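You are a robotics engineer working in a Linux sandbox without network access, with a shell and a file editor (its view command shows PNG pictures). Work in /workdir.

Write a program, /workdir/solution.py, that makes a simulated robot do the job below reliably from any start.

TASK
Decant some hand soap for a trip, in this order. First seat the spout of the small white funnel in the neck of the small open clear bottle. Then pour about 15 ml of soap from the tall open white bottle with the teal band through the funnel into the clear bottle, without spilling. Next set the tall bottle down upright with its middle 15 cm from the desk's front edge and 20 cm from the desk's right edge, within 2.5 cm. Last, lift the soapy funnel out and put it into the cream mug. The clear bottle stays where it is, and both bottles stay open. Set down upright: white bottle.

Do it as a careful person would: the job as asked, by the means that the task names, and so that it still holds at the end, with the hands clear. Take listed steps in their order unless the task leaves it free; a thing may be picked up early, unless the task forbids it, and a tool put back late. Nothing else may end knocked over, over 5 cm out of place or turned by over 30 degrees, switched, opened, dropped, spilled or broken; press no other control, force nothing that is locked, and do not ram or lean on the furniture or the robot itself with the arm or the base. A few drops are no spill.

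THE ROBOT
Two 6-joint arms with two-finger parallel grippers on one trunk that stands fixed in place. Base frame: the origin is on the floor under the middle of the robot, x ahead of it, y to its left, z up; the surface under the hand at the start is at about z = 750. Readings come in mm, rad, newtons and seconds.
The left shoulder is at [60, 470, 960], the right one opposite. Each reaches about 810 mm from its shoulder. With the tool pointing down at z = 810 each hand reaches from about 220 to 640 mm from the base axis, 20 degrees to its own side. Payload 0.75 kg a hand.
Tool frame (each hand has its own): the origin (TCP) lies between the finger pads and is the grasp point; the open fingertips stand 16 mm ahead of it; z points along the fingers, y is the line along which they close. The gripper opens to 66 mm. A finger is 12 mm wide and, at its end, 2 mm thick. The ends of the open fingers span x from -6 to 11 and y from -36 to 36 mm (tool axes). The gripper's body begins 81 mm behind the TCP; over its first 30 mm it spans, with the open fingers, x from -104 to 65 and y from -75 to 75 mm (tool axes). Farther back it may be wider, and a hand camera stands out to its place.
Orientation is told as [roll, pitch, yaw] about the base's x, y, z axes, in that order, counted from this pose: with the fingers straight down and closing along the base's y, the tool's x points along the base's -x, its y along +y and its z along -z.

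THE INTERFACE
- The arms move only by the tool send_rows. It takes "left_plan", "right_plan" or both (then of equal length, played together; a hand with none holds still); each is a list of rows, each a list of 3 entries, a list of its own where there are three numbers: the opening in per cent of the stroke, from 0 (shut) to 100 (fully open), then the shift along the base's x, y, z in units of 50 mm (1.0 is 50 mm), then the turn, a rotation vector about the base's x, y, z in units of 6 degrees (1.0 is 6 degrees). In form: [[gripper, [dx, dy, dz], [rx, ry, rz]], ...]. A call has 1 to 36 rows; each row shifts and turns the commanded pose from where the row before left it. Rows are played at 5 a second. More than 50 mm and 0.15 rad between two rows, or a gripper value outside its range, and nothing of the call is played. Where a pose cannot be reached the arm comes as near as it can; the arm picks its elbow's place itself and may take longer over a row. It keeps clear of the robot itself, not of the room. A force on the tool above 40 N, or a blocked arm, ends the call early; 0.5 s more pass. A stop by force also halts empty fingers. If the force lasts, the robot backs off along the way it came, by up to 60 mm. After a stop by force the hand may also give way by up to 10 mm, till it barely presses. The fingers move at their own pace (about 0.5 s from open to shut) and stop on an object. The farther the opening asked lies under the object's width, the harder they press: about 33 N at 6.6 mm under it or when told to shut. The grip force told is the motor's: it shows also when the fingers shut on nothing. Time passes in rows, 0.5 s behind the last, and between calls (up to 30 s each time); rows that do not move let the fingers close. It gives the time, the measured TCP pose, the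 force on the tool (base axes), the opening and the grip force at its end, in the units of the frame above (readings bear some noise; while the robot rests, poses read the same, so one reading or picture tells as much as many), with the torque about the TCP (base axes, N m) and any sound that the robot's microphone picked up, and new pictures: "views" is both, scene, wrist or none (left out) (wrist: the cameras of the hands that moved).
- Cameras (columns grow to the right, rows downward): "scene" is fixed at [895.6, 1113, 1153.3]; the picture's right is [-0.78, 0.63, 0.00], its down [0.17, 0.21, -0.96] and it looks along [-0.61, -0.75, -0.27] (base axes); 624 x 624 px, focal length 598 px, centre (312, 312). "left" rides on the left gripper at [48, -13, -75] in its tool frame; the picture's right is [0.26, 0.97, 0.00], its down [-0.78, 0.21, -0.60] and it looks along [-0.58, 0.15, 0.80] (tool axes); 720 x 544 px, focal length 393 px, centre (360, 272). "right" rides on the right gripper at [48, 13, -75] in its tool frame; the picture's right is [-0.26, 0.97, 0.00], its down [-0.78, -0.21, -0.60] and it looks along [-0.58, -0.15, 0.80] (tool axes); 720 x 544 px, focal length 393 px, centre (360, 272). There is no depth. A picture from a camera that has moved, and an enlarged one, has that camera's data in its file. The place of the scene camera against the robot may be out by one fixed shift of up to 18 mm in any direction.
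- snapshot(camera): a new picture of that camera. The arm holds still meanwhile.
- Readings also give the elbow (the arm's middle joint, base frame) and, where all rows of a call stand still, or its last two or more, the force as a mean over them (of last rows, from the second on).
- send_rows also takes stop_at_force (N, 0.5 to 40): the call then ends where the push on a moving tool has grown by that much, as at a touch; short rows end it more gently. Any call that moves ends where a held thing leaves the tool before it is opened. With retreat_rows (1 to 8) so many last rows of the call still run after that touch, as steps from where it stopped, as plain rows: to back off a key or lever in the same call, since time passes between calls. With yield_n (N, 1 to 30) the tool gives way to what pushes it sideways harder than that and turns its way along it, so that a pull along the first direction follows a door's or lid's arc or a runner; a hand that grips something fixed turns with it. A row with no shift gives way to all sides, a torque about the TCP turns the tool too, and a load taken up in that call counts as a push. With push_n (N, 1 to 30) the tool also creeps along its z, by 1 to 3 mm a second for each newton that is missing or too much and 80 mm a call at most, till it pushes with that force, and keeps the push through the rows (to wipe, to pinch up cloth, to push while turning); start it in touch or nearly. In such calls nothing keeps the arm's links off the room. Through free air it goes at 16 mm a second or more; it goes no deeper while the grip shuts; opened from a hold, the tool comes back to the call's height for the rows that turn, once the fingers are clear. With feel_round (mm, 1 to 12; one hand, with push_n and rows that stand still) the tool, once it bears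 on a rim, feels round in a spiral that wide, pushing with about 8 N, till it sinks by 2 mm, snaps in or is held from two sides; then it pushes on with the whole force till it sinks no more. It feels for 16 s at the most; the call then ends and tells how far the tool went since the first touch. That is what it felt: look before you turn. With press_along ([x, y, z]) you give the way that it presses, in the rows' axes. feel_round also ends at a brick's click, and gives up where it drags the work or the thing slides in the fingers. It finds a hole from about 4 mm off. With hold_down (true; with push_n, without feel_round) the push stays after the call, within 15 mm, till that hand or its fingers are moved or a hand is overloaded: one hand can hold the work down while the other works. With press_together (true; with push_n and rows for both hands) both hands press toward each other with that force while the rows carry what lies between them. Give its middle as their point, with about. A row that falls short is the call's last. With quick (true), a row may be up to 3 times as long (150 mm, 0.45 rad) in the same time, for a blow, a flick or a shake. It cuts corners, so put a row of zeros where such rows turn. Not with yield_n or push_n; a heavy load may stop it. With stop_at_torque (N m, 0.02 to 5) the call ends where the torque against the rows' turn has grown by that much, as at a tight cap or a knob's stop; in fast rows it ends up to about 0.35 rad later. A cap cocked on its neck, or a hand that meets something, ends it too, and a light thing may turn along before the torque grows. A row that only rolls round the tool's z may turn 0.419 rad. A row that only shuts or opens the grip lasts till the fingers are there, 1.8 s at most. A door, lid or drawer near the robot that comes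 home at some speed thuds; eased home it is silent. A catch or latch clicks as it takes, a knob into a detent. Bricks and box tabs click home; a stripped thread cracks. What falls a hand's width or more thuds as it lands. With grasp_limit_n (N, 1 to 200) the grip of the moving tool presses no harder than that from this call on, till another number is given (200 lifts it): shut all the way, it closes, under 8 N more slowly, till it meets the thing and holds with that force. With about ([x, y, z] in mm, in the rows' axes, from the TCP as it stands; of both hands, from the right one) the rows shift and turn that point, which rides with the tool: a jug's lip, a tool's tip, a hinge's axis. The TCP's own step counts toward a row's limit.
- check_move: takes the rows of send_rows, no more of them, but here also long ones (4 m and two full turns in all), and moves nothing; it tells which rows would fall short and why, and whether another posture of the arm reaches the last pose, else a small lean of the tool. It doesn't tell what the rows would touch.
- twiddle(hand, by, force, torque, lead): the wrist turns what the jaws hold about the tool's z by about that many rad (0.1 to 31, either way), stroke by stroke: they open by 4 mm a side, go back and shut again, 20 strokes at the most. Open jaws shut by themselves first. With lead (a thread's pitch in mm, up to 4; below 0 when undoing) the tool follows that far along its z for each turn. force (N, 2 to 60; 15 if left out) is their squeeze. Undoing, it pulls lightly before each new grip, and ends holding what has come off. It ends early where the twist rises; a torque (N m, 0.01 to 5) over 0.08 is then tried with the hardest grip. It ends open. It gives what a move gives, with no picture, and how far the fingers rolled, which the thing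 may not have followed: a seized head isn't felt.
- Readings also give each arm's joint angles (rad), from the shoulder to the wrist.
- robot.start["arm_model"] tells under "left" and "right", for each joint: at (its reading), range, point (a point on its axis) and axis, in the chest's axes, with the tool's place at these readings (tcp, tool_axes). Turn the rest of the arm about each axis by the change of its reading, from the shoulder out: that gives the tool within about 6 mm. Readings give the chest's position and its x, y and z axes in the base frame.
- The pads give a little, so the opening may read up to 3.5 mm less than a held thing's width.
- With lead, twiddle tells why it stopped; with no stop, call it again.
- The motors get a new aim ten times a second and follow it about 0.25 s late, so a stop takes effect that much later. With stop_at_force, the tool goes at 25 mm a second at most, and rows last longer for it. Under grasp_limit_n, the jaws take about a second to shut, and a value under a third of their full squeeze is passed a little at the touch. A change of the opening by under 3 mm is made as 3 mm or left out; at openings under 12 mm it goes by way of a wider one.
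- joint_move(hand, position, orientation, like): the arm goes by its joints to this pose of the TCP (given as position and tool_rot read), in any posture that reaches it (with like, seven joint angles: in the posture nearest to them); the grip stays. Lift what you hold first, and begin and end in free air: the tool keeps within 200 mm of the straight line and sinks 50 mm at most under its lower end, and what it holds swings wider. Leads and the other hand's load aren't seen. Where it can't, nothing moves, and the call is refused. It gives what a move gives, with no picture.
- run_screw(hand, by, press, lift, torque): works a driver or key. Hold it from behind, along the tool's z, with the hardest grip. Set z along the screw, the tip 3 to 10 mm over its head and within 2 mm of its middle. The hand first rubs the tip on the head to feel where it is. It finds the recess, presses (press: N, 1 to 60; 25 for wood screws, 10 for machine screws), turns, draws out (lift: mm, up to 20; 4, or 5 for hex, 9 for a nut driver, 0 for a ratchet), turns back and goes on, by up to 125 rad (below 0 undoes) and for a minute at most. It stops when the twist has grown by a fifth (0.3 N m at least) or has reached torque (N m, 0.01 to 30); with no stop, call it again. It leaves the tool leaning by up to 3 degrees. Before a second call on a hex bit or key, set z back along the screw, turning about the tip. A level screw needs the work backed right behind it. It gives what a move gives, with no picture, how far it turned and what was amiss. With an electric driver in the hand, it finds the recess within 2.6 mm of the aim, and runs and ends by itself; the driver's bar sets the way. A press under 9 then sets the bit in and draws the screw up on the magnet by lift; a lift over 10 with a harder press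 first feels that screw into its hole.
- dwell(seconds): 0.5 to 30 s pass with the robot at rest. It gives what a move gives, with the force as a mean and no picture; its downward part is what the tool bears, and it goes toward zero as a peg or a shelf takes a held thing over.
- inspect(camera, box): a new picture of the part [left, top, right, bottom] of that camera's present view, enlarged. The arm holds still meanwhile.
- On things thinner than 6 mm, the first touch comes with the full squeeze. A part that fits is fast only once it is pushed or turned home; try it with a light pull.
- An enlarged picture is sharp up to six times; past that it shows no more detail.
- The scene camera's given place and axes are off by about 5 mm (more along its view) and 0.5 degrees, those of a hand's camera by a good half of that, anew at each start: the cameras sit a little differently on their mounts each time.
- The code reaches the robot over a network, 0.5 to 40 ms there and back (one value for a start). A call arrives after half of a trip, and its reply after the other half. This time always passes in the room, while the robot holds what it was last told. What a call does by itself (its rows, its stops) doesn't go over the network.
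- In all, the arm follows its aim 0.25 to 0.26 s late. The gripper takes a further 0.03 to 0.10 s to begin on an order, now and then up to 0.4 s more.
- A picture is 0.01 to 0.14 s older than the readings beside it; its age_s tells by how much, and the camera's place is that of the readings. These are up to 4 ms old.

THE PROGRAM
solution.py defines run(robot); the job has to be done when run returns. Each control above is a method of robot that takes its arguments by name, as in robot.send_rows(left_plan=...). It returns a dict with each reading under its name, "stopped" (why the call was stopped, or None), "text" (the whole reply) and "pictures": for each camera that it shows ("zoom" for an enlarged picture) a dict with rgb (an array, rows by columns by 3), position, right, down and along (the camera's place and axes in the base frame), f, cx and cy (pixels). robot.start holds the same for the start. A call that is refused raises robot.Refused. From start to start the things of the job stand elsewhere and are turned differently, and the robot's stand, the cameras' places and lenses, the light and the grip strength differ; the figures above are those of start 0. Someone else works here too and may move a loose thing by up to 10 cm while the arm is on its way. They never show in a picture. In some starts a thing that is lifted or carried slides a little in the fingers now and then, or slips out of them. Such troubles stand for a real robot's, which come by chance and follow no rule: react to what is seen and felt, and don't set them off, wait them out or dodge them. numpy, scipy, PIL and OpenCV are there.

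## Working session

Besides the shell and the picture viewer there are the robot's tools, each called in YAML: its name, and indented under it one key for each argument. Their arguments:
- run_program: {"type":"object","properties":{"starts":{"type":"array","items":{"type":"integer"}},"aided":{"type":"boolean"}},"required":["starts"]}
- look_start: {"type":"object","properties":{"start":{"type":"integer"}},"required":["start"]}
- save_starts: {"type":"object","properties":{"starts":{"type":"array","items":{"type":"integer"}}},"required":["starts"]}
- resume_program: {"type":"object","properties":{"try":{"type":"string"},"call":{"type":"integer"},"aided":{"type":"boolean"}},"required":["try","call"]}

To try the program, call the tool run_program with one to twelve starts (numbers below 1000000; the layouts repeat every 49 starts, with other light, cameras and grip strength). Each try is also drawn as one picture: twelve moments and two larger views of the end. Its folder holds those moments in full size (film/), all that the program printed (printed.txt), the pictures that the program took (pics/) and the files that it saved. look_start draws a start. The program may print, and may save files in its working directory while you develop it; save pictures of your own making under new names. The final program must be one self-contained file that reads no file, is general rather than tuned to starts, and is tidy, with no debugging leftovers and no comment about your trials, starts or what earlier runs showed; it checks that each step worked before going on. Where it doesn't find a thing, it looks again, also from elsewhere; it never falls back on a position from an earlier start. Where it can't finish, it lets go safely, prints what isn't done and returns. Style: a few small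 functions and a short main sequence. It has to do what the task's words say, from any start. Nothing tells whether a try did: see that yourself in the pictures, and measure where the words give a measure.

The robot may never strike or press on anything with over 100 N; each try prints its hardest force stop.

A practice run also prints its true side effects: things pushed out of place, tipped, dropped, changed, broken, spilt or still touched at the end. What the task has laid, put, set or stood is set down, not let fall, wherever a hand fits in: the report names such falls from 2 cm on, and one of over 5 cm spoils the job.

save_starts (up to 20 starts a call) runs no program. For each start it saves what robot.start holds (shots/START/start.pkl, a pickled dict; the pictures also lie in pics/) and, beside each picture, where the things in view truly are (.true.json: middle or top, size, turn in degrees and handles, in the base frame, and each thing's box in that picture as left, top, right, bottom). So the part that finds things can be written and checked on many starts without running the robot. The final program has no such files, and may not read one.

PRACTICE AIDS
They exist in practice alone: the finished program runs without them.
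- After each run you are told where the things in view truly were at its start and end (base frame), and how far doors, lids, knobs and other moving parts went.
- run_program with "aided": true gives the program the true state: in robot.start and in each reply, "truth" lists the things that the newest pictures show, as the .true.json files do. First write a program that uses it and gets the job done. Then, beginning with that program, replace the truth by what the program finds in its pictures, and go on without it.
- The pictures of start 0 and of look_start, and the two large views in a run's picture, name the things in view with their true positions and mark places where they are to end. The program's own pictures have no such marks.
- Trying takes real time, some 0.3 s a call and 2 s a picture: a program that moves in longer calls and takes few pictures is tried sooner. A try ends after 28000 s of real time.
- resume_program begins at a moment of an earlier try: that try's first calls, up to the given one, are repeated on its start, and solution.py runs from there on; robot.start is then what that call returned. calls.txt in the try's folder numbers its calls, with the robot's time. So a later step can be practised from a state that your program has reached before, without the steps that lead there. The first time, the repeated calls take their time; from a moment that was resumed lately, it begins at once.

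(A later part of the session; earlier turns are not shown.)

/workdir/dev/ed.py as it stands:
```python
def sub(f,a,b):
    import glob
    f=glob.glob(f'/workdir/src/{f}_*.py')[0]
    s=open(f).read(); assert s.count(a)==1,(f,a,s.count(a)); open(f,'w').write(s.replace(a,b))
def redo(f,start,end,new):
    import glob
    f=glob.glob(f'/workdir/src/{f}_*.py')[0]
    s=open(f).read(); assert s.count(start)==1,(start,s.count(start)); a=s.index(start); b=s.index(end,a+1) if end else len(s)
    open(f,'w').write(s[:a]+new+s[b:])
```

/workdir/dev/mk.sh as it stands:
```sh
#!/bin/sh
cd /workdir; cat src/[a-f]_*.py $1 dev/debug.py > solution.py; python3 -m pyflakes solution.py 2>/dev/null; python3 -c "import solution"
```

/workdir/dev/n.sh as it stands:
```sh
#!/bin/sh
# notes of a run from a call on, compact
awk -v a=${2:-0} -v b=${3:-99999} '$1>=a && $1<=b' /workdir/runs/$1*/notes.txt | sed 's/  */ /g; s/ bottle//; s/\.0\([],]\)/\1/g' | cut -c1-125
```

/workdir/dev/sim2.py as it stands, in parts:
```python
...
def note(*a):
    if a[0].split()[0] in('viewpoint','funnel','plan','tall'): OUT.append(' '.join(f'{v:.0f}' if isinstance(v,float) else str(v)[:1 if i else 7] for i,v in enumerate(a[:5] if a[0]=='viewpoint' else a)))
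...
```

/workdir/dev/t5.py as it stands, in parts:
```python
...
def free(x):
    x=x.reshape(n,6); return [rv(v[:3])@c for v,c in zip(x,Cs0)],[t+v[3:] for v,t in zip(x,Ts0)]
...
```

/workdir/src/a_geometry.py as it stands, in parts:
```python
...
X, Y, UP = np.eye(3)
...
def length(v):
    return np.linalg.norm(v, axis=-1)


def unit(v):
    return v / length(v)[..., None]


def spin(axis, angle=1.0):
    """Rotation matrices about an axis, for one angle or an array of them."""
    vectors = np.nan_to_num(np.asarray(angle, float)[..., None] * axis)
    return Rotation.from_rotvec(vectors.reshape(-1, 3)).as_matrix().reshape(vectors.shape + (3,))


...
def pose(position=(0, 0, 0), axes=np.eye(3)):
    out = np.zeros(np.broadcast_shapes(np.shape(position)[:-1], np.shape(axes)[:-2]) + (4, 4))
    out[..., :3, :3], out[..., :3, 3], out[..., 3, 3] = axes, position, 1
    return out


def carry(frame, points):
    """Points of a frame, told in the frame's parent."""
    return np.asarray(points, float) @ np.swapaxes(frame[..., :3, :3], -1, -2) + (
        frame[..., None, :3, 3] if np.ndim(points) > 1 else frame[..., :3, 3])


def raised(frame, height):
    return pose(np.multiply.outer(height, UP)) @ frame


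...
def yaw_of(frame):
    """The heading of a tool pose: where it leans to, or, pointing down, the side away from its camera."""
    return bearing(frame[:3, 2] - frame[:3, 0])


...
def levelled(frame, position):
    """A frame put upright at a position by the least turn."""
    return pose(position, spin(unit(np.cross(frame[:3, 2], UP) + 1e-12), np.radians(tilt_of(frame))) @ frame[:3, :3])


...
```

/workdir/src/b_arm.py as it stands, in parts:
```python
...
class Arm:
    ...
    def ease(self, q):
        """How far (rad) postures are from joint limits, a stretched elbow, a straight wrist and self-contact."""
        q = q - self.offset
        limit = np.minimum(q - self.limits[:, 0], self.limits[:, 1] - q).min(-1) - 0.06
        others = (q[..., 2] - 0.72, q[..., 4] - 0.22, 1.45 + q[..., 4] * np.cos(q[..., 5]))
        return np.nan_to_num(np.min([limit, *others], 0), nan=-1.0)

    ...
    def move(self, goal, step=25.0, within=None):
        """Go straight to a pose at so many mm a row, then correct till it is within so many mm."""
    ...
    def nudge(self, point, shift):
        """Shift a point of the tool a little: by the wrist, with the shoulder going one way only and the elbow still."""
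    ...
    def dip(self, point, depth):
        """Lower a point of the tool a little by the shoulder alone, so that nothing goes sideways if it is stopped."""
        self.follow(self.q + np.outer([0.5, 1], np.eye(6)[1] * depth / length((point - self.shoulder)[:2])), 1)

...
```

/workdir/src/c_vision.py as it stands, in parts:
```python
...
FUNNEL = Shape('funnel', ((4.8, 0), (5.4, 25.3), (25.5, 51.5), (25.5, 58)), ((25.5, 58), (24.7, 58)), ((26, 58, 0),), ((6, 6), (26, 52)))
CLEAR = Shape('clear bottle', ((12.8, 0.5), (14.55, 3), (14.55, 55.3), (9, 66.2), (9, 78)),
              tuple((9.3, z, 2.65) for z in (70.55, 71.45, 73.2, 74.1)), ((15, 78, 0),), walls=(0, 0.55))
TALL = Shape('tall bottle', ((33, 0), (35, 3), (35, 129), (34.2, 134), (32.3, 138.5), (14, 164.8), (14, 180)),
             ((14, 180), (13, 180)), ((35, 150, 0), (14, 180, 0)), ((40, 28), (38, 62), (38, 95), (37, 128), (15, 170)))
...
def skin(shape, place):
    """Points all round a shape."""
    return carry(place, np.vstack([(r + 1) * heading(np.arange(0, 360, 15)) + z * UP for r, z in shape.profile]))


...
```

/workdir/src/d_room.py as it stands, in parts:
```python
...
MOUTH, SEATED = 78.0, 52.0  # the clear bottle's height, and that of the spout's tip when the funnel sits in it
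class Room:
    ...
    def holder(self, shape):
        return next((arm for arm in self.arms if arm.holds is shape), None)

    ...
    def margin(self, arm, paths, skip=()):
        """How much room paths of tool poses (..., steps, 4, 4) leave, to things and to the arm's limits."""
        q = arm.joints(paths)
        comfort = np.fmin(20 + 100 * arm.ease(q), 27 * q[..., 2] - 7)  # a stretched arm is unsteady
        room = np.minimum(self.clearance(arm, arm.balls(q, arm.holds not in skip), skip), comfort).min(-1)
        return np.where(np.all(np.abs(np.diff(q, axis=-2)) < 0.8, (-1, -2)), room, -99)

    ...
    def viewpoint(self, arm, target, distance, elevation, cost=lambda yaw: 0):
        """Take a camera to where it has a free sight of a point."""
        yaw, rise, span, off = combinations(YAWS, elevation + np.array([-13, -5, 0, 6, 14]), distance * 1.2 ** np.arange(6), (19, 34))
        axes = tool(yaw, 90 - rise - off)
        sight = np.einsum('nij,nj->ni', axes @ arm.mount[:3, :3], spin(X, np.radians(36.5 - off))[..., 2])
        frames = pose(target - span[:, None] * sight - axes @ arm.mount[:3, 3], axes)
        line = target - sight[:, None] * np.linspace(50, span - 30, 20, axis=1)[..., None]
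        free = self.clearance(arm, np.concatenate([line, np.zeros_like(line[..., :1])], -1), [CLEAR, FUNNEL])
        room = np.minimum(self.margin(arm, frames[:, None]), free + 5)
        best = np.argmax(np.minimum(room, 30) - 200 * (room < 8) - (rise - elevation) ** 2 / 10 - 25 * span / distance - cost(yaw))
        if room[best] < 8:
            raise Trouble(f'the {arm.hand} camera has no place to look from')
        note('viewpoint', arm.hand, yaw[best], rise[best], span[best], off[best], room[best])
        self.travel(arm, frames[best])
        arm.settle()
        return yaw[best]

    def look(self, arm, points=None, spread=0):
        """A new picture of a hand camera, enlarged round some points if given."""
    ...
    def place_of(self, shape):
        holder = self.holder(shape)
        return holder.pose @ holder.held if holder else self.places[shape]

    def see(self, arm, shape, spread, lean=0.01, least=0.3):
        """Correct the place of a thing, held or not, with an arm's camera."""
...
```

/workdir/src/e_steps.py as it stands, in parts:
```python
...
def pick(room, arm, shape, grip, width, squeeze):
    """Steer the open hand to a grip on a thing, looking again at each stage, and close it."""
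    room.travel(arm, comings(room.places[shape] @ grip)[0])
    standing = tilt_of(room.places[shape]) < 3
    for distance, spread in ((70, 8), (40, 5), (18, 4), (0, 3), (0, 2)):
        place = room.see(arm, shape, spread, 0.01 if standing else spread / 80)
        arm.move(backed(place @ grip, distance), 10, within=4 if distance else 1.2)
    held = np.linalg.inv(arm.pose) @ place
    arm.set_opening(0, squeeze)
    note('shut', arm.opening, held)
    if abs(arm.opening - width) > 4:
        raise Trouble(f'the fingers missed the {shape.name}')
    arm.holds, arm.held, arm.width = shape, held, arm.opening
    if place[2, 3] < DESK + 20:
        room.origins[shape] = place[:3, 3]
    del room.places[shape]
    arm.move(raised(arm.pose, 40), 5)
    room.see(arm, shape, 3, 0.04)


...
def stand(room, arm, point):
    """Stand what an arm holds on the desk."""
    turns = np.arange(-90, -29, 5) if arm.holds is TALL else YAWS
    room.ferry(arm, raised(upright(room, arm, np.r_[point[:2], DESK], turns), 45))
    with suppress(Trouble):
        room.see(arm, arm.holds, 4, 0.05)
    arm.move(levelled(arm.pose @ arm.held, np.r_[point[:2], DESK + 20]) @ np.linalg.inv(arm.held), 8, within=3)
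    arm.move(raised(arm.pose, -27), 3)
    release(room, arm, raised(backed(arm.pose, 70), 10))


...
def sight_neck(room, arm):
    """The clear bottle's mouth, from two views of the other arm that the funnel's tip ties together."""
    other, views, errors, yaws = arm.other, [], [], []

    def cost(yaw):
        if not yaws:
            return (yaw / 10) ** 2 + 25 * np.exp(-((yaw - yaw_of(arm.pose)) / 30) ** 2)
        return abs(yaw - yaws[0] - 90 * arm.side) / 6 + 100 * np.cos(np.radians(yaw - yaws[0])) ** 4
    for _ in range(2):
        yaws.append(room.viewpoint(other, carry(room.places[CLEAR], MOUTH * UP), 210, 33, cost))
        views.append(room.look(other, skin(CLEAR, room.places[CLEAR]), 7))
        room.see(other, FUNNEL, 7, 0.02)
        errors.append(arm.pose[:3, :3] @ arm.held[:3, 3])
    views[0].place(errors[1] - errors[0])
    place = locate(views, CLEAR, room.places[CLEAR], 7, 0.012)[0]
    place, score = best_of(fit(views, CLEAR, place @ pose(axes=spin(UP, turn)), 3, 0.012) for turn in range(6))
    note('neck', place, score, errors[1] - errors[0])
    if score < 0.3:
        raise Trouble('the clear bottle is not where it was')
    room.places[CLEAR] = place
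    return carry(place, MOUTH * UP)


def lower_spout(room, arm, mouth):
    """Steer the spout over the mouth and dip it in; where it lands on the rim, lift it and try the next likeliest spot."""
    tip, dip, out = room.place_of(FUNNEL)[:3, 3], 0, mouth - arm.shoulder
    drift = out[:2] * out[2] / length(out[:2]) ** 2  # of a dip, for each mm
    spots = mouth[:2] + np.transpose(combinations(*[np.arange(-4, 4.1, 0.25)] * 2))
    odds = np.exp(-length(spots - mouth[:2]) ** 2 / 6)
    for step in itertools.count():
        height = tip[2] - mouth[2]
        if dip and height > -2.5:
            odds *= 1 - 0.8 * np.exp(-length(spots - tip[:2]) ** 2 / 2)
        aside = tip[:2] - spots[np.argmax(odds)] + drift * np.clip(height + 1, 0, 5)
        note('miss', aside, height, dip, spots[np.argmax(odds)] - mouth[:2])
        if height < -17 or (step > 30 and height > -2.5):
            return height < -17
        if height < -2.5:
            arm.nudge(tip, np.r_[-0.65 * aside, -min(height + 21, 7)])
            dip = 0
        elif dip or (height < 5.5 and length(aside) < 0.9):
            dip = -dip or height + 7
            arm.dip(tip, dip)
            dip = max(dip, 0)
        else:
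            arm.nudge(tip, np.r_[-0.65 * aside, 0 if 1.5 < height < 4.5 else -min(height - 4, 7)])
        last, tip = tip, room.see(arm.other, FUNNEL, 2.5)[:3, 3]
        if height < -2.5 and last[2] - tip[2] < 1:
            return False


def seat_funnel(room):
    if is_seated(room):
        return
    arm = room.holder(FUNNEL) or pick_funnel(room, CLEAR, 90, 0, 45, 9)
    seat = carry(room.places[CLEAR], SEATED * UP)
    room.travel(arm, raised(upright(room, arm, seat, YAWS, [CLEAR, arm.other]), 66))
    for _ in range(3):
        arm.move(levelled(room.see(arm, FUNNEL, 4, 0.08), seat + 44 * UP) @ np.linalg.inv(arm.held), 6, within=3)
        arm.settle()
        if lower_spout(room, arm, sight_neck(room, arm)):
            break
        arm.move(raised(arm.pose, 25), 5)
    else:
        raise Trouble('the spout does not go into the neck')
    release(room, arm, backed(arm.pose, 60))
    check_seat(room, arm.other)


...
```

```bash
cd /workdir; cat dev/rs.sh; cat > dev/x_tilt.py <<'E'

def experiment(room):
    arm=room.holder(FUNNEL); mouth=carry(room.places[CLEAR],MOUTH*UP); rng=np.random.default_rng(1)
    level=levelled(room.place_of(FUNNEL),mouth)[:3,:3]
    tip=lambda: room.place_of(FUNNEL)[:3,3]
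    out=mouth-arm.shoulder; drift=out[:2]*out[2]/length(out[:2])**2
    for tilt in (-12,-20,0):
        for k in range(20):
            off=np.array([-(k%2)*1.2*(tilt!=0),(k%5-2)*0.9])
            arm.move(pose(mouth+np.r_[off,8],spin(Y,np.radians(tilt))@level)@np.linalg.inv(arm.held),6,within=2)
            if k%10==0: room.see(arm.other,FUNNEL,2.5)
            for _ in range(5):
                h=tip()[2]-mouth[2]; aside=(tip()-mouth)[:2]-off+drift*h
                if length(aside)<1 and h<7: break
                arm.nudge(tip(),np.r_[-0.65*aside,0 if 3<h<6 else 5-h])
            pre=tip()-mouth
            arm.dip(tip(),pre[2]+6)
            post=tip()-mouth
            note('trial',tilt,pre,post,'IN' if post[2]<-2.2 else '--')
            room.look(arm.other,skin(CLEAR,room.places[CLEAR]),5)
            arm.dip(tip(),-pre[2]-8)
E
sed -i 's/^cd \/workdir.*$/&/' dev/rs.sh; true
```

```text
#!/bin/sh
# rs.sh RUN CALL 'python statements using room'
cd /workdir; sh dev/mk.sh; cat >> solution.py <<EOF
def run(robot):
    room=restore(robot,'$1',$2)
    try:
        $3
    finally: dump(room.robot)
EOF
```

```bash
cd /workdir; sh dev/rs.sh 046_start96 67 'experiment(room)'; cat dev/x_tilt.py >> solution.py; python3 -c "import solution"
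```

```text
(no output)
```

resume_program:
  try: "046_start96"
  call: 67
  aided: true

```text
start 96: the program crashed; ended at 200 s after 68 calls; force stops 0; side effects: funnel is still touched; funnel does not stay where it was left; picture: runs/047_start96/film.png
truly, at the start (base frame, mm): small funnel middle [376.0, 163.0, 779.0], turned 62.0 degrees; travel spray bottle middle [505.0, 52.0, 789.0], turned -130.0 degrees; soap refill bottle middle [421.0, -100.0, 840.0], turned 95.0 degrees; desk front top [320.0, 280.0, 750.0], turned -90.0 degrees; mug middle [380.0, 324.0, 797.0], turned -179.0 degrees; refill cap middle [500.0, -230.0, 759.0], turned -90.0 degrees; clear sprayer hood middle [620.0, 1.0, 836.0], turned -90.0 degrees; sprayer button middle [620.0, 1.0, 837.0], slid to -0.0 (shut 0.0, open 4.0); sprayer top middle [620.0, 1.0, 790.0], turned -90.0 degrees; hand soap pump middle [726.0, -186.0, 937.0], slid to -0.0 (shut 0.0, open 13.0); hand soap bottle collar middle [734.0, -193.0, 836.0], turned -132.0 degrees; pointed cap middle [727.0, -65.0, 841.0], turned -90.0 degrees; round cap middle [733.0, -99.0, 829.0], turned -82.0 degrees
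truly, at the end (base frame, mm): small funnel middle [507.0, 44.0, 867.0], turned 30.0 degrees; travel spray bottle middle [506.0, 52.0, 789.0], turned -130.0 degrees; soap refill bottle middle [421.0, -100.0, 840.0], turned 95.0 degrees; desk front top [320.0, 280.0, 750.0], turned -90.0 degrees; mug middle [380.0, 324.0, 797.0], turned -179.0 degrees; clear sprayer hood middle [620.0, 1.0, 836.0], turned -90.0 degrees; sprayer button middle [620.0, 1.0, 837.0], slid to -0.0 (shut 0.0, open 4.0); sprayer top middle [620.0, 1.0, 790.0], turned -90.0 degrees; pointed cap middle [727.0, -65.0, 841.0], turned -90.0 degrees; refill cap middle [500.0, -230.0, 759.0], turned -90.0 degrees; round cap middle [733.0, -99.0, 829.0], turned -82.0 degrees; saline bottle middle [727.0, -65.0, 787.0], turned -90.0 degrees; hand soap pump middle [726.0, -186.0, 937.0], slid to -0.0 (shut 0.0, open 13.0); cooling lotion bottle middle [733.0, -99.0, 788.0], turned -82.0 degrees; hand soap bottle collar middle [734.0, -193.0, 836.0], turned -132.0 degrees; hand soap bottle middle [734.0, -193.0, 828.0], turned -132.0 degrees
truly, parts that move: sprayer button slides from 0 (shut) to 4 (open) mm: -0 at the start, -0 to -0 on the way, -0 at the end; hand soap pump slides from 0 (shut) to 13 (open) mm: -0 at the start, -0 to -0 on the way, -0 at the end; left desk drawer slides from 0 (shut) to 350 (open) mm: 0 at the start, 0 to 0 on the way, 0 at the end
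Traceback (most recent call last):
  File "solution.py", line 1220, in run
    experiment(room)
    ~~~~~~~~~~^^^^^^
  File "solution.py", line 1232, in experiment
    if k%10==0: room.see(arm.other,FUNNEL,2.5)
                ~~~~~~~~^^^^^^^^^^^^^^^^^^^^^^
  File "solution.py", line 678, in see
    raise Trouble(f'the {shape.name} is not where it was')
<run_path>.Trouble: the funnel is not where it was
```

```bash
cd /workdir; cat runs/047_start96/notes.txt; cat runs/047_start96/calls.txt | tail -5 | cut -c1-200; sh dev/n.sh 046_start96 58 72; ls runs/047_start96/pics | tail -3
```

```text
 68       true funnel [497.0, 48.0, 866.0] 12
 68       true clear [505.0, 52.0, 789.0] 0
 68       true tall [421.0, -100.0, 840.0] 0
 68       true mug [380.0, 324.0, 797.0] 0
 69       true funnel [499.0, 49.0, 863.0] 12
 70       true funnel [499.0, 50.0, 863.0] 12
 70 see right funnel [498.2  53.1 836. ] ax[-20.5   1.1] 0.64
 71       true funnel [499.0, 50.0, 858.0] 12
 72       true funnel [500.0, 50.0, 859.0] 13
 73       true funnel [502.0, 47.0, 854.0] 19
 73       true clear [508.0, 48.0, 790.0] 7
 73 trial -12 [ 0.3 -2.6  3.5] [-1.  -2.3 -2.4] IN
 75       true funnel [503.0, 47.0, 861.0] 20
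 75       true clear [506.0, 51.0, 790.0] 1
 76       true funnel [503.0, 47.0, 866.0] 20
 76       true clear [505.0, 51.0, 789.0] 0
 77       true funnel [503.0, 46.0, 863.0] 20
 78       true funnel [505.0, 43.0, 856.0] 29
 78       true clear [509.0, 48.0, 790.0] 7
 78 trial -12 [ 0.1 -2.7  6.7] [-1.2 -2.5 -2.9] IN
 80       true funnel [506.0, 42.0, 867.0] 30
 80       true clear [505.0, 52.0, 789.0] 1
 81       true funnel [505.0, 45.0, 866.0] 30
 81       true clear [506.0, 52.0, 789.0] 0
 82       true funnel [506.0, 47.0, 862.0] 30
 83       true funnel [507.0, 46.0, 864.0] 30
 84       true funnel [506.0, 45.0, 863.0] 30
 85       true funnel [507.0, 44.0, 864.0] 30
 86       true funnel [506.0, 46.0, 852.0] 30
 86 trial -12 [ 1.3 -1.1  5.1] [-0.3  0.5 -6.3] IN
 88       true funnel [507.0, 44.0, 866.0] 31
 89       true funnel [506.0, 46.0, 867.0] 30
 90       true funnel [506.0, 44.0, 865.0] 30
 91       true funnel [506.0, 45.0, 863.0] 30
 92       true funnel [504.0, 46.0, 852.0] 29
 92 trial -12 [-0.4 -0.3  4.5] [-2.6  1.3 -6.9] IN
 94       true funnel [505.0, 45.0, 864.0] 30
 95       true funnel [507.0, 46.0, 870.0] 30
 96       true funnel [505.0, 48.0, 866.0] 30
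 97       true funnel [507.0, 47.0, 866.0] 30
 98       true funnel [508.0, 47.0, 865.0] 30
 99       true funnel [507.0, 47.0, 855.0] 29
 99 trial -12 [1.7 1.3 6.4] [ 0.9  2.1 -3.8] IN
101       true funnel [509.0, 46.0, 868.0] 30
102       true funnel [505.0, 43.0, 867.0] 30
103       true funnel [505.0, 43.0, 862.0] 30
104       true funnel [504.0, 44.0, 853.0] 29
104 trial -12 [-1.1 -2.2  3.4] [-2.8 -1.2 -5.3] IN
106       true funnel [505.0, 42.0, 865.0] 30
107       true funnel [506.0, 43.0, 866.0] 30
108       true funnel [508.0, 44.0, 865.0] 30
109       true funnel [508.0, 44.0, 863.0] 30
110       true funnel [507.0, 43.0, 863.0] 30
111       true funnel [506.0, 44.0, 862.0] 30
112       true funnel [506.0, 45.0, 854.0] 29
112 trial -12 [-0.2 -1.3  3. ] [-1.   0.1 -4.7] IN
114       true funnel [507.0, 44.0, 865.0] 30
115       true funnel [504.0, 45.0, 866.0] 30
116       true funnel [504.0, 46.0, 863.0] 30
117       true funnel [504.0, 47.0, 860.0] 30
118       true funnel [506.0, 45.0, 865.0] 31
119       true funnel [504.0, 47.0, 851.0] 29
119       true clear [505.0, 52.0, 789.0] 0
119 trial -12 [-0.1 -0.7  6.9] [-2.5  1.5 -7.7] IN
121       true funnel [506.0, 46.0, 866.0] 30
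121       true clear [506.0, 52.0, 789.0] 0
122       true funnel [509.0, 44.0, 872.0] 31
123       true funnel [507.0, 46.0, 866.0] 30
124       true funnel [506.0, 46.0, 862.0] 30
125       true funnel [505.0, 47.0, 854.0] 29
125 trial -12 [-0.3  1.   2.8] [-1.5  1.9 -4.6] IN
127       true funnel [505.0, 46.0, 865.0] 30
128       true funnel [506.0, 46.0, 868.0] 30
129       true funnel [505.0, 47.0, 861.0] 30
130       true funnel [505.0, 48.0, 853.0] 29
130 trial -12 [-1.6  1.9  2.5] [-1.3  3.4 -5.7] IN
132       true funnel [506.0, 48.0, 863.0] 30
133       true funnel [506.0, 42.0, 869.0] 30
134       true funnel [507.0, 43.0, 867.0] 30
135       true funnel [507.0, 44.0, 867.0] 30
135 see right funnel [507.4  55.8 846.8] ax[-21.4   3.8] 0.19
131 197.1 s inspect
132 198.3 s send_rows
133 199.2 s send_rows
134 199.9 s send_rows
135 199.9 s inspect
 58 true funnel [504, 54, 873] 1
 59 true funnel [504, 53, 873] 0
 59 viewpoint right 20.00 28.00 252.00 19.00 32.29
 63 see right funnel [498.7 56.9 846.1] ax[ 0.5 -1.5] 0.56
 63 viewpoint right 100.00 28.00 210.00 19.00 17.42
 67 see right funnel [497.7 57.2 845.2] ax[ 0.7 -0.3] 0.64
 67 neck [498.7 56. 750.9] ax[ 0.6 -0.2] 0.44 [-0.9 0.2 -1.2]
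 67 miss [-2.2 2.1] 16.36 0 [0. 0.]
 68 true funnel [505, 53, 866] 1
 69 see right funnel [498.6 57.6 838.1] ax[ 0.5 -0.5] 0.60
 69 miss [-1.3 2.4] 9.26 0 [0. 0.]
 70 true funnel [505, 53, 861] 1
 71 see right funnel [498.9 57.4 832.7] ax[ 0.5 -0.7] 0.61
 71 miss [-0.9 2.2] 3.82 0 [0. 0.]
 72 true funnel [507, 50, 863] 0
154_zoom.png
159_zoom.json
159_zoom.png
```

```bash
cd /workdir; PYTHONPATH=$PYTHONPATH:dev python3 - <<'E'
from ed import *
redo('e','def lower_spout','def seat_funnel','''def track_tip(room, arm):
    """The tip of the held funnel: across the other camera's view as it is seen, along that view as the joints tell."""
    guess, seen = room.place_of(FUNNEL)[:3, 3], room.see(arm.other, FUNNEL, 2.5)
    sight = unit(guess - (arm.other.pose @ arm.other.mount)[:3, 3])
    arm.held = np.linalg.inv(arm.pose) @ pose(sight * np.clip((guess - seen[:3, 3]) @ sight, -1.5, 1.5)) @ seen
    return room.place_of(FUNNEL)[:3, 3]


def lower_spout(room, arm, mouth):
    """Steer the spout over the mouth and dip it in; where it lands on the rim, lift it and try again."""
    tip, dip, out = room.place_of(FUNNEL)[:3, 3], 0, mouth - arm.shoulder
    drift = out[:2] * out[2] / length(out[:2]) ** 2  # of a dip, for each mm
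    for step in itertools.count():
        height = tip[2] - mouth[2]
        aside = (tip - mouth)[:2] + drift * np.clip(height + 1, 0, 5)
        note('miss', aside, height, dip)
        if height < -17 or (step > 24 and height > -2.5):
            return height < -17
        if height < -2.5:
            arm.nudge(tip, np.r_[-0.65 * aside, -min(height + 21, 7)])
            dip = 0
        elif dip or (height < 5.5 and length(aside) < 0.9):
            dip = -dip or height + 7
            arm.dip(tip, dip)
            dip = max(dip, 0)
        else:
            arm.nudge(tip, np.r_[-0.65 * aside, 0 if 1.5 < height < 4.5 else -min(height - 4, 7)])
        last, tip = tip, track_tip(room, arm)
        if height < -2.5 and last[2] - tip[2] < 1:
            return False


''')
sub('d','''        comfort = np.fmin(20 + 100 * arm.ease(q), 27 * q[..., 2] - 7)  # a stretched arm is unsteady
''','''        steady = np.fmin(27 * q[..., 2] - 7, 45 * q[..., 4] - 2)  # a stretched elbow or a straight wrist moves coarsely
        comfort = np.fmin(20 + 100 * arm.ease(q), steady)
''')
sub('e','''    for _ in range(2):
        yaws.append(''','''    note('plan holder', yaw_of(arm.pose), arm.q[2] * 10, arm.q[4] * 10)
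    for _ in range(2):
        yaws.append(''')
E
cd dev; (python3 sim2.py $(seq 0 24) > s2a.txt 2>&1 & python3 sim2.py $(seq 25 48) > s2b.txt 2>&1; wait); cat s2a.txt s2b.txt | sed 's/tall gr 10 25|//; s/funnel //g; s/plan //g' | cut -c1-160
```

```text
<string>:193: UserWarning: Gimbal lock detected. Setting third angle to zero since it is not possible to uniquely determine all angles.
0  l 20 50 16|ho -67 8 6|v r 10 28 252|v r 100 33 252|po 90 24|v l -80 28 276| r 130 30 19|mu 60 45 15 18|v l -70 40 250|v l -90 82 200
1  l 20 40 19|ho -73 13 6|v r -10 28 252|v r 90 33 252|po 90 25|v l -90 28 230| l 60 40 25|mu -30 20 20 20|v r 100 35 360|v l -90 82 200
2  l 30 45 25|ho -10 14 8|v r 30 33 302|v r 100 33 210|po 90 22|v l -100 33 230| l -10 30 25|mu -50 10 20 20|v r 90 35 360|v l -90 82 200
3  l 10 45 19|ho -78 11 7|v r 0 28 252|v r 90 33 252|po 90 24|v l -90 28 230| l 50 40 23|mu -40 20 20 20|v r 100 35 250|v l -90 82 200
4  l -90 50 18|ho -71 9 6|v r 0 33 302|v r 100 33 210|po 90 25|v l -80 28 276| r 20 25 25|mu 50 25 0 19|v l -140 35 250|v l -90 82 200
5  l -120 45 25|ho -10 13 8|v r 30 33 302|v r 110 33 210|po 90 24|v l -100 33 230| l -160 30 25|mu -50 10 20 20|v r 100 35 300|v l -90 82 200
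6  l -100 45 19|ho -67 11 6|v r 0 33 302|v r 90 33 252|po 90 23|v l -90 28 230| l -50 60 25|mu -10 40 20 20|v r 110 35 250|v l -90 82 200
7  l -130 35 23|ho -46 11 7|v r 10 33 302|v r 90 33 252|po 90 20|v l -90 28 230| l -100 50 25|mu 0 30 20 20|v r 120 27 360|v l -90 82 200
8  r 10 45 25|ho -19 13 11|v l -50 28 363|v l -100 28 210|po 90 25|v l -80 28 276| l 0 60 19|mu -10 45 15 20|v r 100 35 250|v l -90 82 200
9  l 30 45 22|ho -23 11 6|v r 20 33 302|v r 90 28 302|po 90 16|v l -80 28 276| l 40 55 24|mu 0 35 20 20|v r 110 27 360|v l -90 82 200
10  l 30 50 22|ho -15 11 7|v r 30 33 302|v r 90 33 210|po 90 18|v l -80 28 276| l 30 60 25|mu -10 40 20 20|v r 100 35 250|v l -90 82 200
11  l -100 45 25|ho -4 13 8|v r 30 28 302|v r 100 28 210|po 90 17|v l -90 28 230| l -140 30 25|mu -40 10 20 20|v r 120 40 300|v l -90 82 200
12  r 20 45 16|ho -33 11 13|v l -20 28 363|v l -80 28 252|po 90 25|v l -80 28 276| l 20 70 16|mu -80 50 20 20|v r 80 40 250|v l -90 82 200
13  l -120 45 24|ho -17 12 7|v r 20 28 302|v r 100 33 210|po 90 21|v l -90 28 230| l -130 40 25|mu -20 20 20 20|v r 110 40 250|v l -90 82 200
14  l -150 45 25|ho -12 13 8|v r 30 33 302|v r 110 33 210|po 90 24|v l -100 33 230| l 170 30 25|mu -50 10 20 20|v r 90 35 250|v l -90 82 200
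15  r 130 45 25|ho -4 16 9|v l -40 33 363|v l -100 28 210|po 90 25|v l -90 33 276| l 110 55 25|mu -10 35 20 20|v r 110 40 250|v l -90 82 200
16  l -100 55 18|ho -29 9 5|v r 20 28 302|v r 100 33 210|po 90 25|v l -80 28 276| r -30 30 25|mu 40 25 5 20|v l -150 35 250|v l -90 82 200
17  l 0 60 17|ho -72 9 5|v r 0 28 252|v r 100 33 210|po 90 25|v l -80 28 276| l 40 60 18|mu 0 40 20 20|v r 110 27 360|v l -90 82 200
18  r 10 45 25|ho 9 13 7|v l -30 33 302|v l -90 28 210|po 90 25|v l -80 28 276| r 40 30 19|mu 60 45 15 18|v l -70 40 250|v l -90 82 200
19  l -110 45 19|ho -61 10 6|v r 0 33 302|v r 100 33 210|po 90 25|v l -90 28 230| r -10 25 25|mu 60 25 0 18|v l -150 35 250|v l -90 82 200
20  l -150 30 25|ho -51 12 8|v r 10 33 252|v r 100 33 252|po 90 24|v l -100 33 230| l -130 35 25|mu -30 15 20 20|v r 110 35 250|v l -90 82 200
21  r 50 35 15|ho -17 10 11|v l -40 33 363|v l -90 28 363|po 90 25|v l -70 33 331| r 100 30 15|mu 70 50 20 15|v l -60 40 250|v l -90 82 200
22  r 110 25 25|ho 21 13 9|v l -30 28 252|v l -90 28 210|po 90 25|v l -80 28 276| r 130 25 25|mu 60 30 5 20|v l -170 40 250|v l -90 82 200
23  l -110 60 10|ho -58 7 4|v r 0 28 302|v r 80 33 252|po 90 25|v l -70 33 331| r -20 35 24|mu 60 35 0 20|v l -120 40 250|v l -90 82 200
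24  l -110 60 23|ho -20 11 6|v r 30 28 302|v r 100 33 210|po 90 25|v l -80 28 276| l -110 65 25|mu 0 45 20 20|!! stow_the right camera has no place to look from
<string>:193: UserWarning: Gimbal lock detected. Setting third angle to zero since it is not possible to uniquely determine all angles.
25  l -10 50 19|ho -23 10 6|v r 20 28 302|v r 90 33 210|po 90 17|v l -80 28 276| l 0 70 24|mu -10 50 20 20|v r 110 40 250|v l -90 82 200
26  l -110 45 25|ho -17 13 7|v r 20 28 302|v r 100 33 252|po 90 20|v l -90 28 230| l -140 35 25|mu -50 15 20 20|v r 90 35 360|v l -90 82 200
27  l -110 45 18|ho -66 9 6|v r 0 28 252|v r 100 33 252|po 90 25|v l -90 28 230| r -40 25 20|mu 60 45 20 19|v l 170 40 250|v l -90 82 200
28  l 10 60 22|ho -16 11 6|v r 20 28 363|v r 90 33 252|po 90 23|v l -80 33 276| l 10 70 24|mu 10 50 20 20|!! stow_the right camera has no place to look from
29  l -150 45 20|ho -76 10 6|v r 10 33 252|v r 100 33 252|po 90 25|v l -90 28 230| l -100 65 25|mu -10 45 20 20|v r 100 35 300|v l -90 82 200
30  l 0 45 19|ho -71 10 7|v r 0 28 252|v r 90 33 252|po 90 25|v l -90 28 230| r 110 25 25|mu 50 30 5 20|v l -180 40 250|v l -90 82 200
31  l -100 45 22|ho -30 11 6|v r 20 33 302|v r 100 33 210|po 90 25|v l -90 28 230| l -90 60 25|mu -20 45 15 20|v r 100 35 250|v l -90 82 200
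32  l 0 60 11|ho -57 7 4|v r 0 28 302|v r 80 33 252|po 90 25|v l -70 33 331| l -10 70 14|mu -70 50 20 20|v r 80 35 250|v l -90 82 200
33  l -120 45 25|ho -18 12 7|v r 20 28 302|v r 110 33 210|po 90 24|v l -90 28 230| l -120 50 25|mu 0 30 20 20|v r 30 27 360|v l -90 82 200
34  l 90 25 19|ho -51 10 9|v r 10 33 252|v r 100 33 252|po 90 24|v l -90 28 230| l 100 35 25|mu -40 15 20 20|v r 100 35 250|v l -90 82 200
35  l -110 50 18|ho -68 10 6|v r 0 33 302|v r 90 33 210|po 90 24|v l -80 28 276| l -60 70 25|mu 0 50 20 20|v r 100 27 360|v l -90 82 200
36  l -120 45 23|ho -18 11 7|v r 20 28 302|v r 100 33 252|po 90 24|v l -90 28 230| l -160 40 23|mu -60 20 20 20|v r 80 35 360|v l -90 82 200
37  l 10 45 25|ho -12 12 7|v r 30 33 302|v r 90 33 252|po 90 12|v l -90 28 230| l 0 40 24|mu 0 20 20 20|!! stow_the right camera has no place to look from
38  l -10 40 21|ho -64 11 6|v r 0 28 252|v r 90 33 252|po 90 25|v l -90 28 230| r 60 30 23|mu 60 40 10 20|v l -80 40 250|v l -90 82 200
39  l 10 45 25|ho -3 13 8|v r 30 28 302|v r 100 28 210|po 90 13|v l -90 28 230| l -30 30 25|mu -40 10 20 20|v r 90 27 432|v l -90 82 200
40  r 130 45 24|ho 22 13 7|v l -20 33 302|v l -100 33 210|po 90 20|v l -100 33 230| l 60 25 25|mu -50 5 20 20|v r 110 40 300|v l -90 82 200
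41  l 20 50 21|ho -23 11 6|v r 20 28 302|v r 90 33 210|po 90 17|v l -80 28 276| l 30 65 24|mu 10 45 20 20|!! stow_the right camera has no place to look from
42  l 30 50 22|ho -25 11 7|v r 20 33 302|v r 110 39 210|po 90 25|v l -90 28 230| l 30 60 25|mu -10 40 20 20|v r 100 35 250|v l -90 82 200
43  r 40 15 23|ho 9 11 11|v l -30 28 252|v l -90 28 252|po 90 25|v l -80 28 276| l 0 70 19|mu -60 50 20 20|v r 70 35 300|v l -90 82 200
44  l 0 60 15|ho -68 9 5|v r 10 28 252|v r 90 33 252|po 90 25|v l -80 28 276| l 0 60 17|mu -70 40 20 20|v r 70 35 300|v l -90 82 200
45  l -100 40 22|ho -28 11 7|v r 20 33 302|v r 100 33 210|po 90 24|v l -90 28 230| l -130 40 23|mu -80 20 20 20|v r 70 35 250|v l -90 82 200
46  l -100 45 24|ho -17 12 7|v r 20 28 302|v r 100 33 252|po 90 12|v l -90 28 230| l -110 40 24|mu -30 20 20 20|v r 110 35 250|v l -90 82 200
47  l 30 45 25|ho -3 13 8|v r 30 28 302|v r 100 28 210|po 90 13|v l -90 28 230| l -10 30 25|mu -40 10 20 20|v r 90 27 360|v l -90 82 200
48  l 30 40 21|ho -50 11 6|v r 0 28 252|v r 100 33 210|po 90 25|v l -90 28 230| l 60 60 25|mu 0 40 20 20|v r 110 27 360|v l -90 82 200
```

```bash
cd /workdir; PYTHONPATH=$PYTHONPATH:dev python3 - <<'E'
from ed import *
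sub('d','45 * q[..., 4] - 2','75 * q[..., 4] - 5')
sub('d','''        room = np.minimum(self.margin(arm, frames[:, None]), free + 5)
        best = np.argmax(np.minimum(room, 30) - 200 * (room < 8) - (rise - elevation) ** 2 / 10 - 25 * span / distance - cost(yaw))
        if room[best] < 8:
''','''        room = self.margin(arm, frames[:, None])
        worth = np.minimum(np.minimum(room, free + 5), 30) - 60 * (free < 3) - (rise - elevation) ** 2 / 10 - 25 * span / distance
        possible = (room > 8) & (free > -12)
        best = np.argmax(np.where(possible, worth - cost(yaw), -np.inf))
        if not possible[best]:
''')
sub('d',"off[best], room[best])","off[best], room[best], free[best])")
E
cd dev; (python3 sim2.py $(seq 0 24) > s2a.txt 2>&1 & python3 sim2.py $(seq 25 48) > s2b.txt 2>&1; wait); cat s2a.txt s2b.txt | sed 's/tall gr 10 25|//; s/funnel //g; s/plan //g; s/|v l -90 82 200//' | cut -c1-160
```

```text
<string>:193: UserWarning: Gimbal lock detected. Setting third angle to zero since it is not possible to uniquely determine all angles.
0  l 20 50 17|ho -57 9 5|v r 20 28 252|v r 100 33 252|po 90 24|v l -80 28 276| l 50 70 24|mu -30 50 20 20|v r 100 40 250
1  l 30 45 19|ho -73 13 5|v r 0 28 252|v r 90 33 252|po 90 25|v l -90 28 230| l 50 40 25|mu -50 20 20 20|v r 80 35 250
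2  l 30 45 25|ho -20 15 6|v r 20 28 302|v r 100 33 210|po 90 22|v l -100 33 230| l 0 30 25|mu -50 10 20 20|v r 90 35 360
3  l 10 45 19|ho -68 12 6|v r 0 28 252|v r 90 33 252|po 90 24|v l -90 28 230| l 40 45 25|mu -40 25 20 20|v r 100 35 250
4  l -90 50 18|ho -61 10 5|v r 0 33 302|v r 100 33 210|po 90 25|v l -80 28 276| r 10 25 25|mu 50 25 0 19|v l -140 35 250
5  l -100 45 25|ho -30 15 5|v r 20 33 302|v r 110 33 210|po 90 24|v l -100 33 230| l -120 30 25|mu -50 10 20 20|v r 100 35 300
6  l -100 45 22|ho -57 11 5|v r 10 33 302|v r 90 33 252|po 90 23|v l -90 28 230| l -70 55 25|mu -20 35 20 20|v r 100 40 250
7  l -110 40 25|ho -46 12 5|v r 10 33 302|v r 90 33 252|po 90 20|v l -90 28 230| l -110 40 25|mu -50 20 20 20|v r 90 35 250
8  r 20 45 25|ho -19 13 11|v l -50 33 363|v l -100 28 210|po 90 25|v l -80 28 276| l 10 70 24|mu -20 50 20 20|v r 90 40 250
9  l 30 45 24|ho -53 12 5|v r 10 28 252|v r 90 28 302|po 90 16|v l -80 28 276| l 40 45 24|mu -50 25 20 20|v r 80 35 300
10  l 30 45 23|ho -35 11 5|v r 10 33 302|v r 90 33 210|po 90 18|v l -80 28 276| l 40 55 25|mu -20 35 20 20|v r 100 35 250
11  l -80 45 25|ho -24 15 5|v r 20 33 302|v r 100 28 210|po 90 16|v l -90 28 230| l -100 35 25|mu -40 15 20 20|v r 110 35 250
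12  l -10 65 15|ho -72 7 5|v r 10 33 252|v r 100 33 252|po 90 25|v l -80 28 276| l 30 70 15|mu -80 50 20 20|v r 80 40 250
13  l -120 45 25|ho -27 13 5|v r 20 33 302|v r 100 33 210|po 90 21|v l -90 28 230| l -140 40 25|mu -50 20 20 20|v r 100 35 250
14  l -150 45 25|ho -32 15 5|v r 10 33 302|v r 100 33 210|po 90 24|v l -100 33 230| l -170 30 25|mu -50 10 20 20|v r 90 35 250
15  r 130 45 25|ho -4 16 9|v l -40 28 302|v l -100 28 210|po 90 25|v l -90 33 276| l 100 50 25|mu -30 30 20 20|v r 110 35 250
16  l -80 55 18|ho -29 9 5|v r 20 28 302|v r 100 33 210|po 90 25|v l -80 28 276| r -10 30 25|mu 40 25 5 20|v l -150 35 250
17  l -80 55 18|ho -72 8 6|v r 0 28 252|v r 100 33 210|po 90 25|v l -80 28 276| l -40 70 22|mu -60 50 20 20|v r 70 35 300
18  r 20 45 25|ho 19 14 5|v l -20 28 302|v l -80 28 210|po 90 25|v l -80 28 276| r 40 30 21|mu 60 45 15 18|v l -70 40 250
19  l -90 45 20|ho -51 10 5|v r 0 33 302|v r 100 33 210|po 90 25|v l -90 28 230| r 0 25 25|mu 60 25 0 18|v l -110 35 250
20  l -150 30 25|ho -51 12 8|v r 10 33 252|v r 100 33 252|po 90 24|v l -100 33 230| l -150 35 25|mu -50 15 20 20|v r 100 35 250
21  r 50 35 15|ho -17 10 11|v l -50 28 302|v l -90 28 363|po 90 25|v l -70 33 331| r 100 30 16|mu 70 50 20 15|v l -60 40 250
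22  r 30 45 23|ho -19 12 11|v l -50 33 363|v l -100 28 210|po 90 25|v l -80 28 276| r 90 25 25|mu 60 30 5 20|v l -170 40 250
23  l -110 65 13|ho -58 8 3|v r 0 28 302|v r 80 33 252|po 90 25|v l -70 33 331| r -10 40 25|mu 40 40 0 20|v l -160 40 250
24  l -90 55 24|ho -30 12 5|v r 20 28 302|v r 100 33 210|po 90 25|v l -80 28 276| l -90 60 25|mu -50 40 20 20|v r 70 35 300
<string>:193: UserWarning: Gimbal lock detected. Setting third angle to zero since it is not possible to uniquely determine all angles.
25  l -90 50 22|ho -63 10 6|v r 10 28 252|v r 90 33 210|po 90 16|v l -80 28 276| l -50 65 25|mu -20 45 20 20|v r 110 35 250
26  l -100 45 25|ho -27 14 5|v r 20 33 302|v r 100 33 252|po 90 20|v l -90 28 230| l -120 35 25|mu -50 15 20 20|v r 90 35 360
27  l -100 55 22|ho -36 11 5|v r 10 28 302|v r 100 33 252|po 90 25|v l -90 28 230| r -50 30 23|mu 60 45 15 19|v l 170 40 250
28  l 0 50 21|ho -66 10 6|v r 10 28 252|v r 90 33 252|po 90 23|v l -80 33 276| l 40 65 25|mu -40 50 15 20|v r 80 35 432
29  l -150 45 23|ho -46 11 5|v r 10 33 302|v r 100 33 252|po 90 25|v l -90 28 230| l -140 55 25|mu -10 35 20 20|v r 110 35 360
30  l -80 45 21|ho -51 11 5|v r 10 33 302|v r 100 33 252|po 90 25|v l -90 28 230| r 10 25 25|mu 50 30 5 20|v l -180 40 250
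31  l -10 50 25|ho -30 12 5|v r 20 33 302|v r 100 33 210|po 90 25|v l -90 28 230| l -10 55 25|mu -20 35 20 20|v r 100 40 250
32  l 0 65 15|ho -67 7 5|v r 10 33 302|v r 80 33 252|po 90 25|v l -70 33 331| l 0 70 15|mu -70 50 20 20|v r 80 35 250
33  l -120 45 25|ho -28 13 6|v r 20 28 252|v r 110 33 210|po 90 24|v l -90 28 230| l -140 40 25|mu -50 20 20 20|v r 90 35 300
34  l 90 25 19|ho -51 10 9|v r 10 33 252|v r 100 33 252|po 90 24|v l -90 28 230| l 90 35 25|mu -50 15 20 20|v r 90 35 250
35  l -90 50 18|ho -68 10 6|v r 0 33 302|v r 90 33 210|po 90 24|v l -80 28 276| l -50 60 25|mu 0 40 20 20|v r 110 27 432
36  l -100 45 25|ho -28 12 6|v r 20 33 302|v r 100 33 252|po 90 24|v l -90 28 230| l -130 45 25|mu -60 25 20 20|v r 80 35 360
37  l 0 45 25|ho -62 13 5|v r 20 33 252|v r 90 33 252|po 90 12|v l -90 28 230| l 20 40 25|mu -40 20 20 20|v r 90 35 360
38  l -90 45 21|ho -64 12 5|v r 0 28 252|v r 90 33 252|po 90 25|v l -90 28 230| r 10 30 24|mu 60 40 10 20|v l -80 40 250
39  l -90 45 25|ho -23 15 5|v r 20 33 302|v r 90 33 252|po 90 12|v l -90 28 230| l -110 30 25|mu -40 10 20 20|v r 90 27 432
40  r 100 40 25|ho 32 13 6|v l -20 28 252|v l -100 33 210|po 90 20|v l -100 33 230| l 20 25 25|mu -50 5 20 20|v r 110 40 300
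41  l 10 55 24|ho -63 12 5|v r 20 33 252|v r 90 33 210|po 90 17|v l -80 28 276| l 50 60 25|mu 0 40 20 20|v r 90 35 432
42  l 40 45 23|ho -45 12 5|v r 10 33 302|v r 100 33 302|po 90 25|v l -90 28 230| l 30 45 24|mu -60 25 20 20|v r 90 35 250
43  l -100 50 14|ho -53 8 5|v r 0 33 302|v r 100 33 210|po 90 25|v l -80 28 276| l -80 70 21|mu -50 50 20 20|v r 70 35 250
44  l -10 55 17|ho -58 9 4|v r 0 33 302|v r 90 33 252|po 90 25|v l -80 28 276| l 20 70 21|mu -10 50 20 20|v r 90 27 250
45  l 30 40 24|ho -48 12 6|v r 0 28 252|v r 90 33 252|po 90 24|v l -90 28 230| l 20 45 25|mu -70 25 20 20|v r 120 35 250
46  l -80 45 25|ho -27 13 5|v r 20 33 302|v r 100 33 252|po 90 12|v l -90 28 230| l -100 40 25|mu -50 20 20 20|v r 100 35 250
47  l 10 40 25|ho -63 14 6|v r 20 33 252|v r 100 28 210|po 90 13|v l -90 28 230| l 30 35 25|mu -40 15 20 20|v r 90 35 432
48  l 30 45 23|ho -60 12 5|v r 0 33 302|v r 100 33 210|po 90 25|v l -90 28 230| l 60 55 25|mu -10 35 20 20|v r 100 27 250
```

```bash
cd /workdir; PYTHONPATH=$PYTHONPATH:dev python3 - <<'E'
from ed import *
sub('e',"""    note('plan holder', yaw_of(arm.pose), arm.q[2] * 10, arm.q[4] * 10)
""","")
sub('e','''    arm.move(raised(arm.pose, 40), 5)
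''','''    arm.move(raised(arm.pose, 30 if shape is TALL else 40), 5)
''')
sub('e','turns), 45))','turns), 28))')
E
cd dev; (python3 sim2.py $(seq 0 2 24) > s2a.txt 2>&1 & python3 sim2.py $(seq 26 2 48) > s2b.txt 2>&1; wait); cat s2a.txt s2b.txt | grep -c '!!'; cd ..; sh dev/mk.sh
```

```text
0
```

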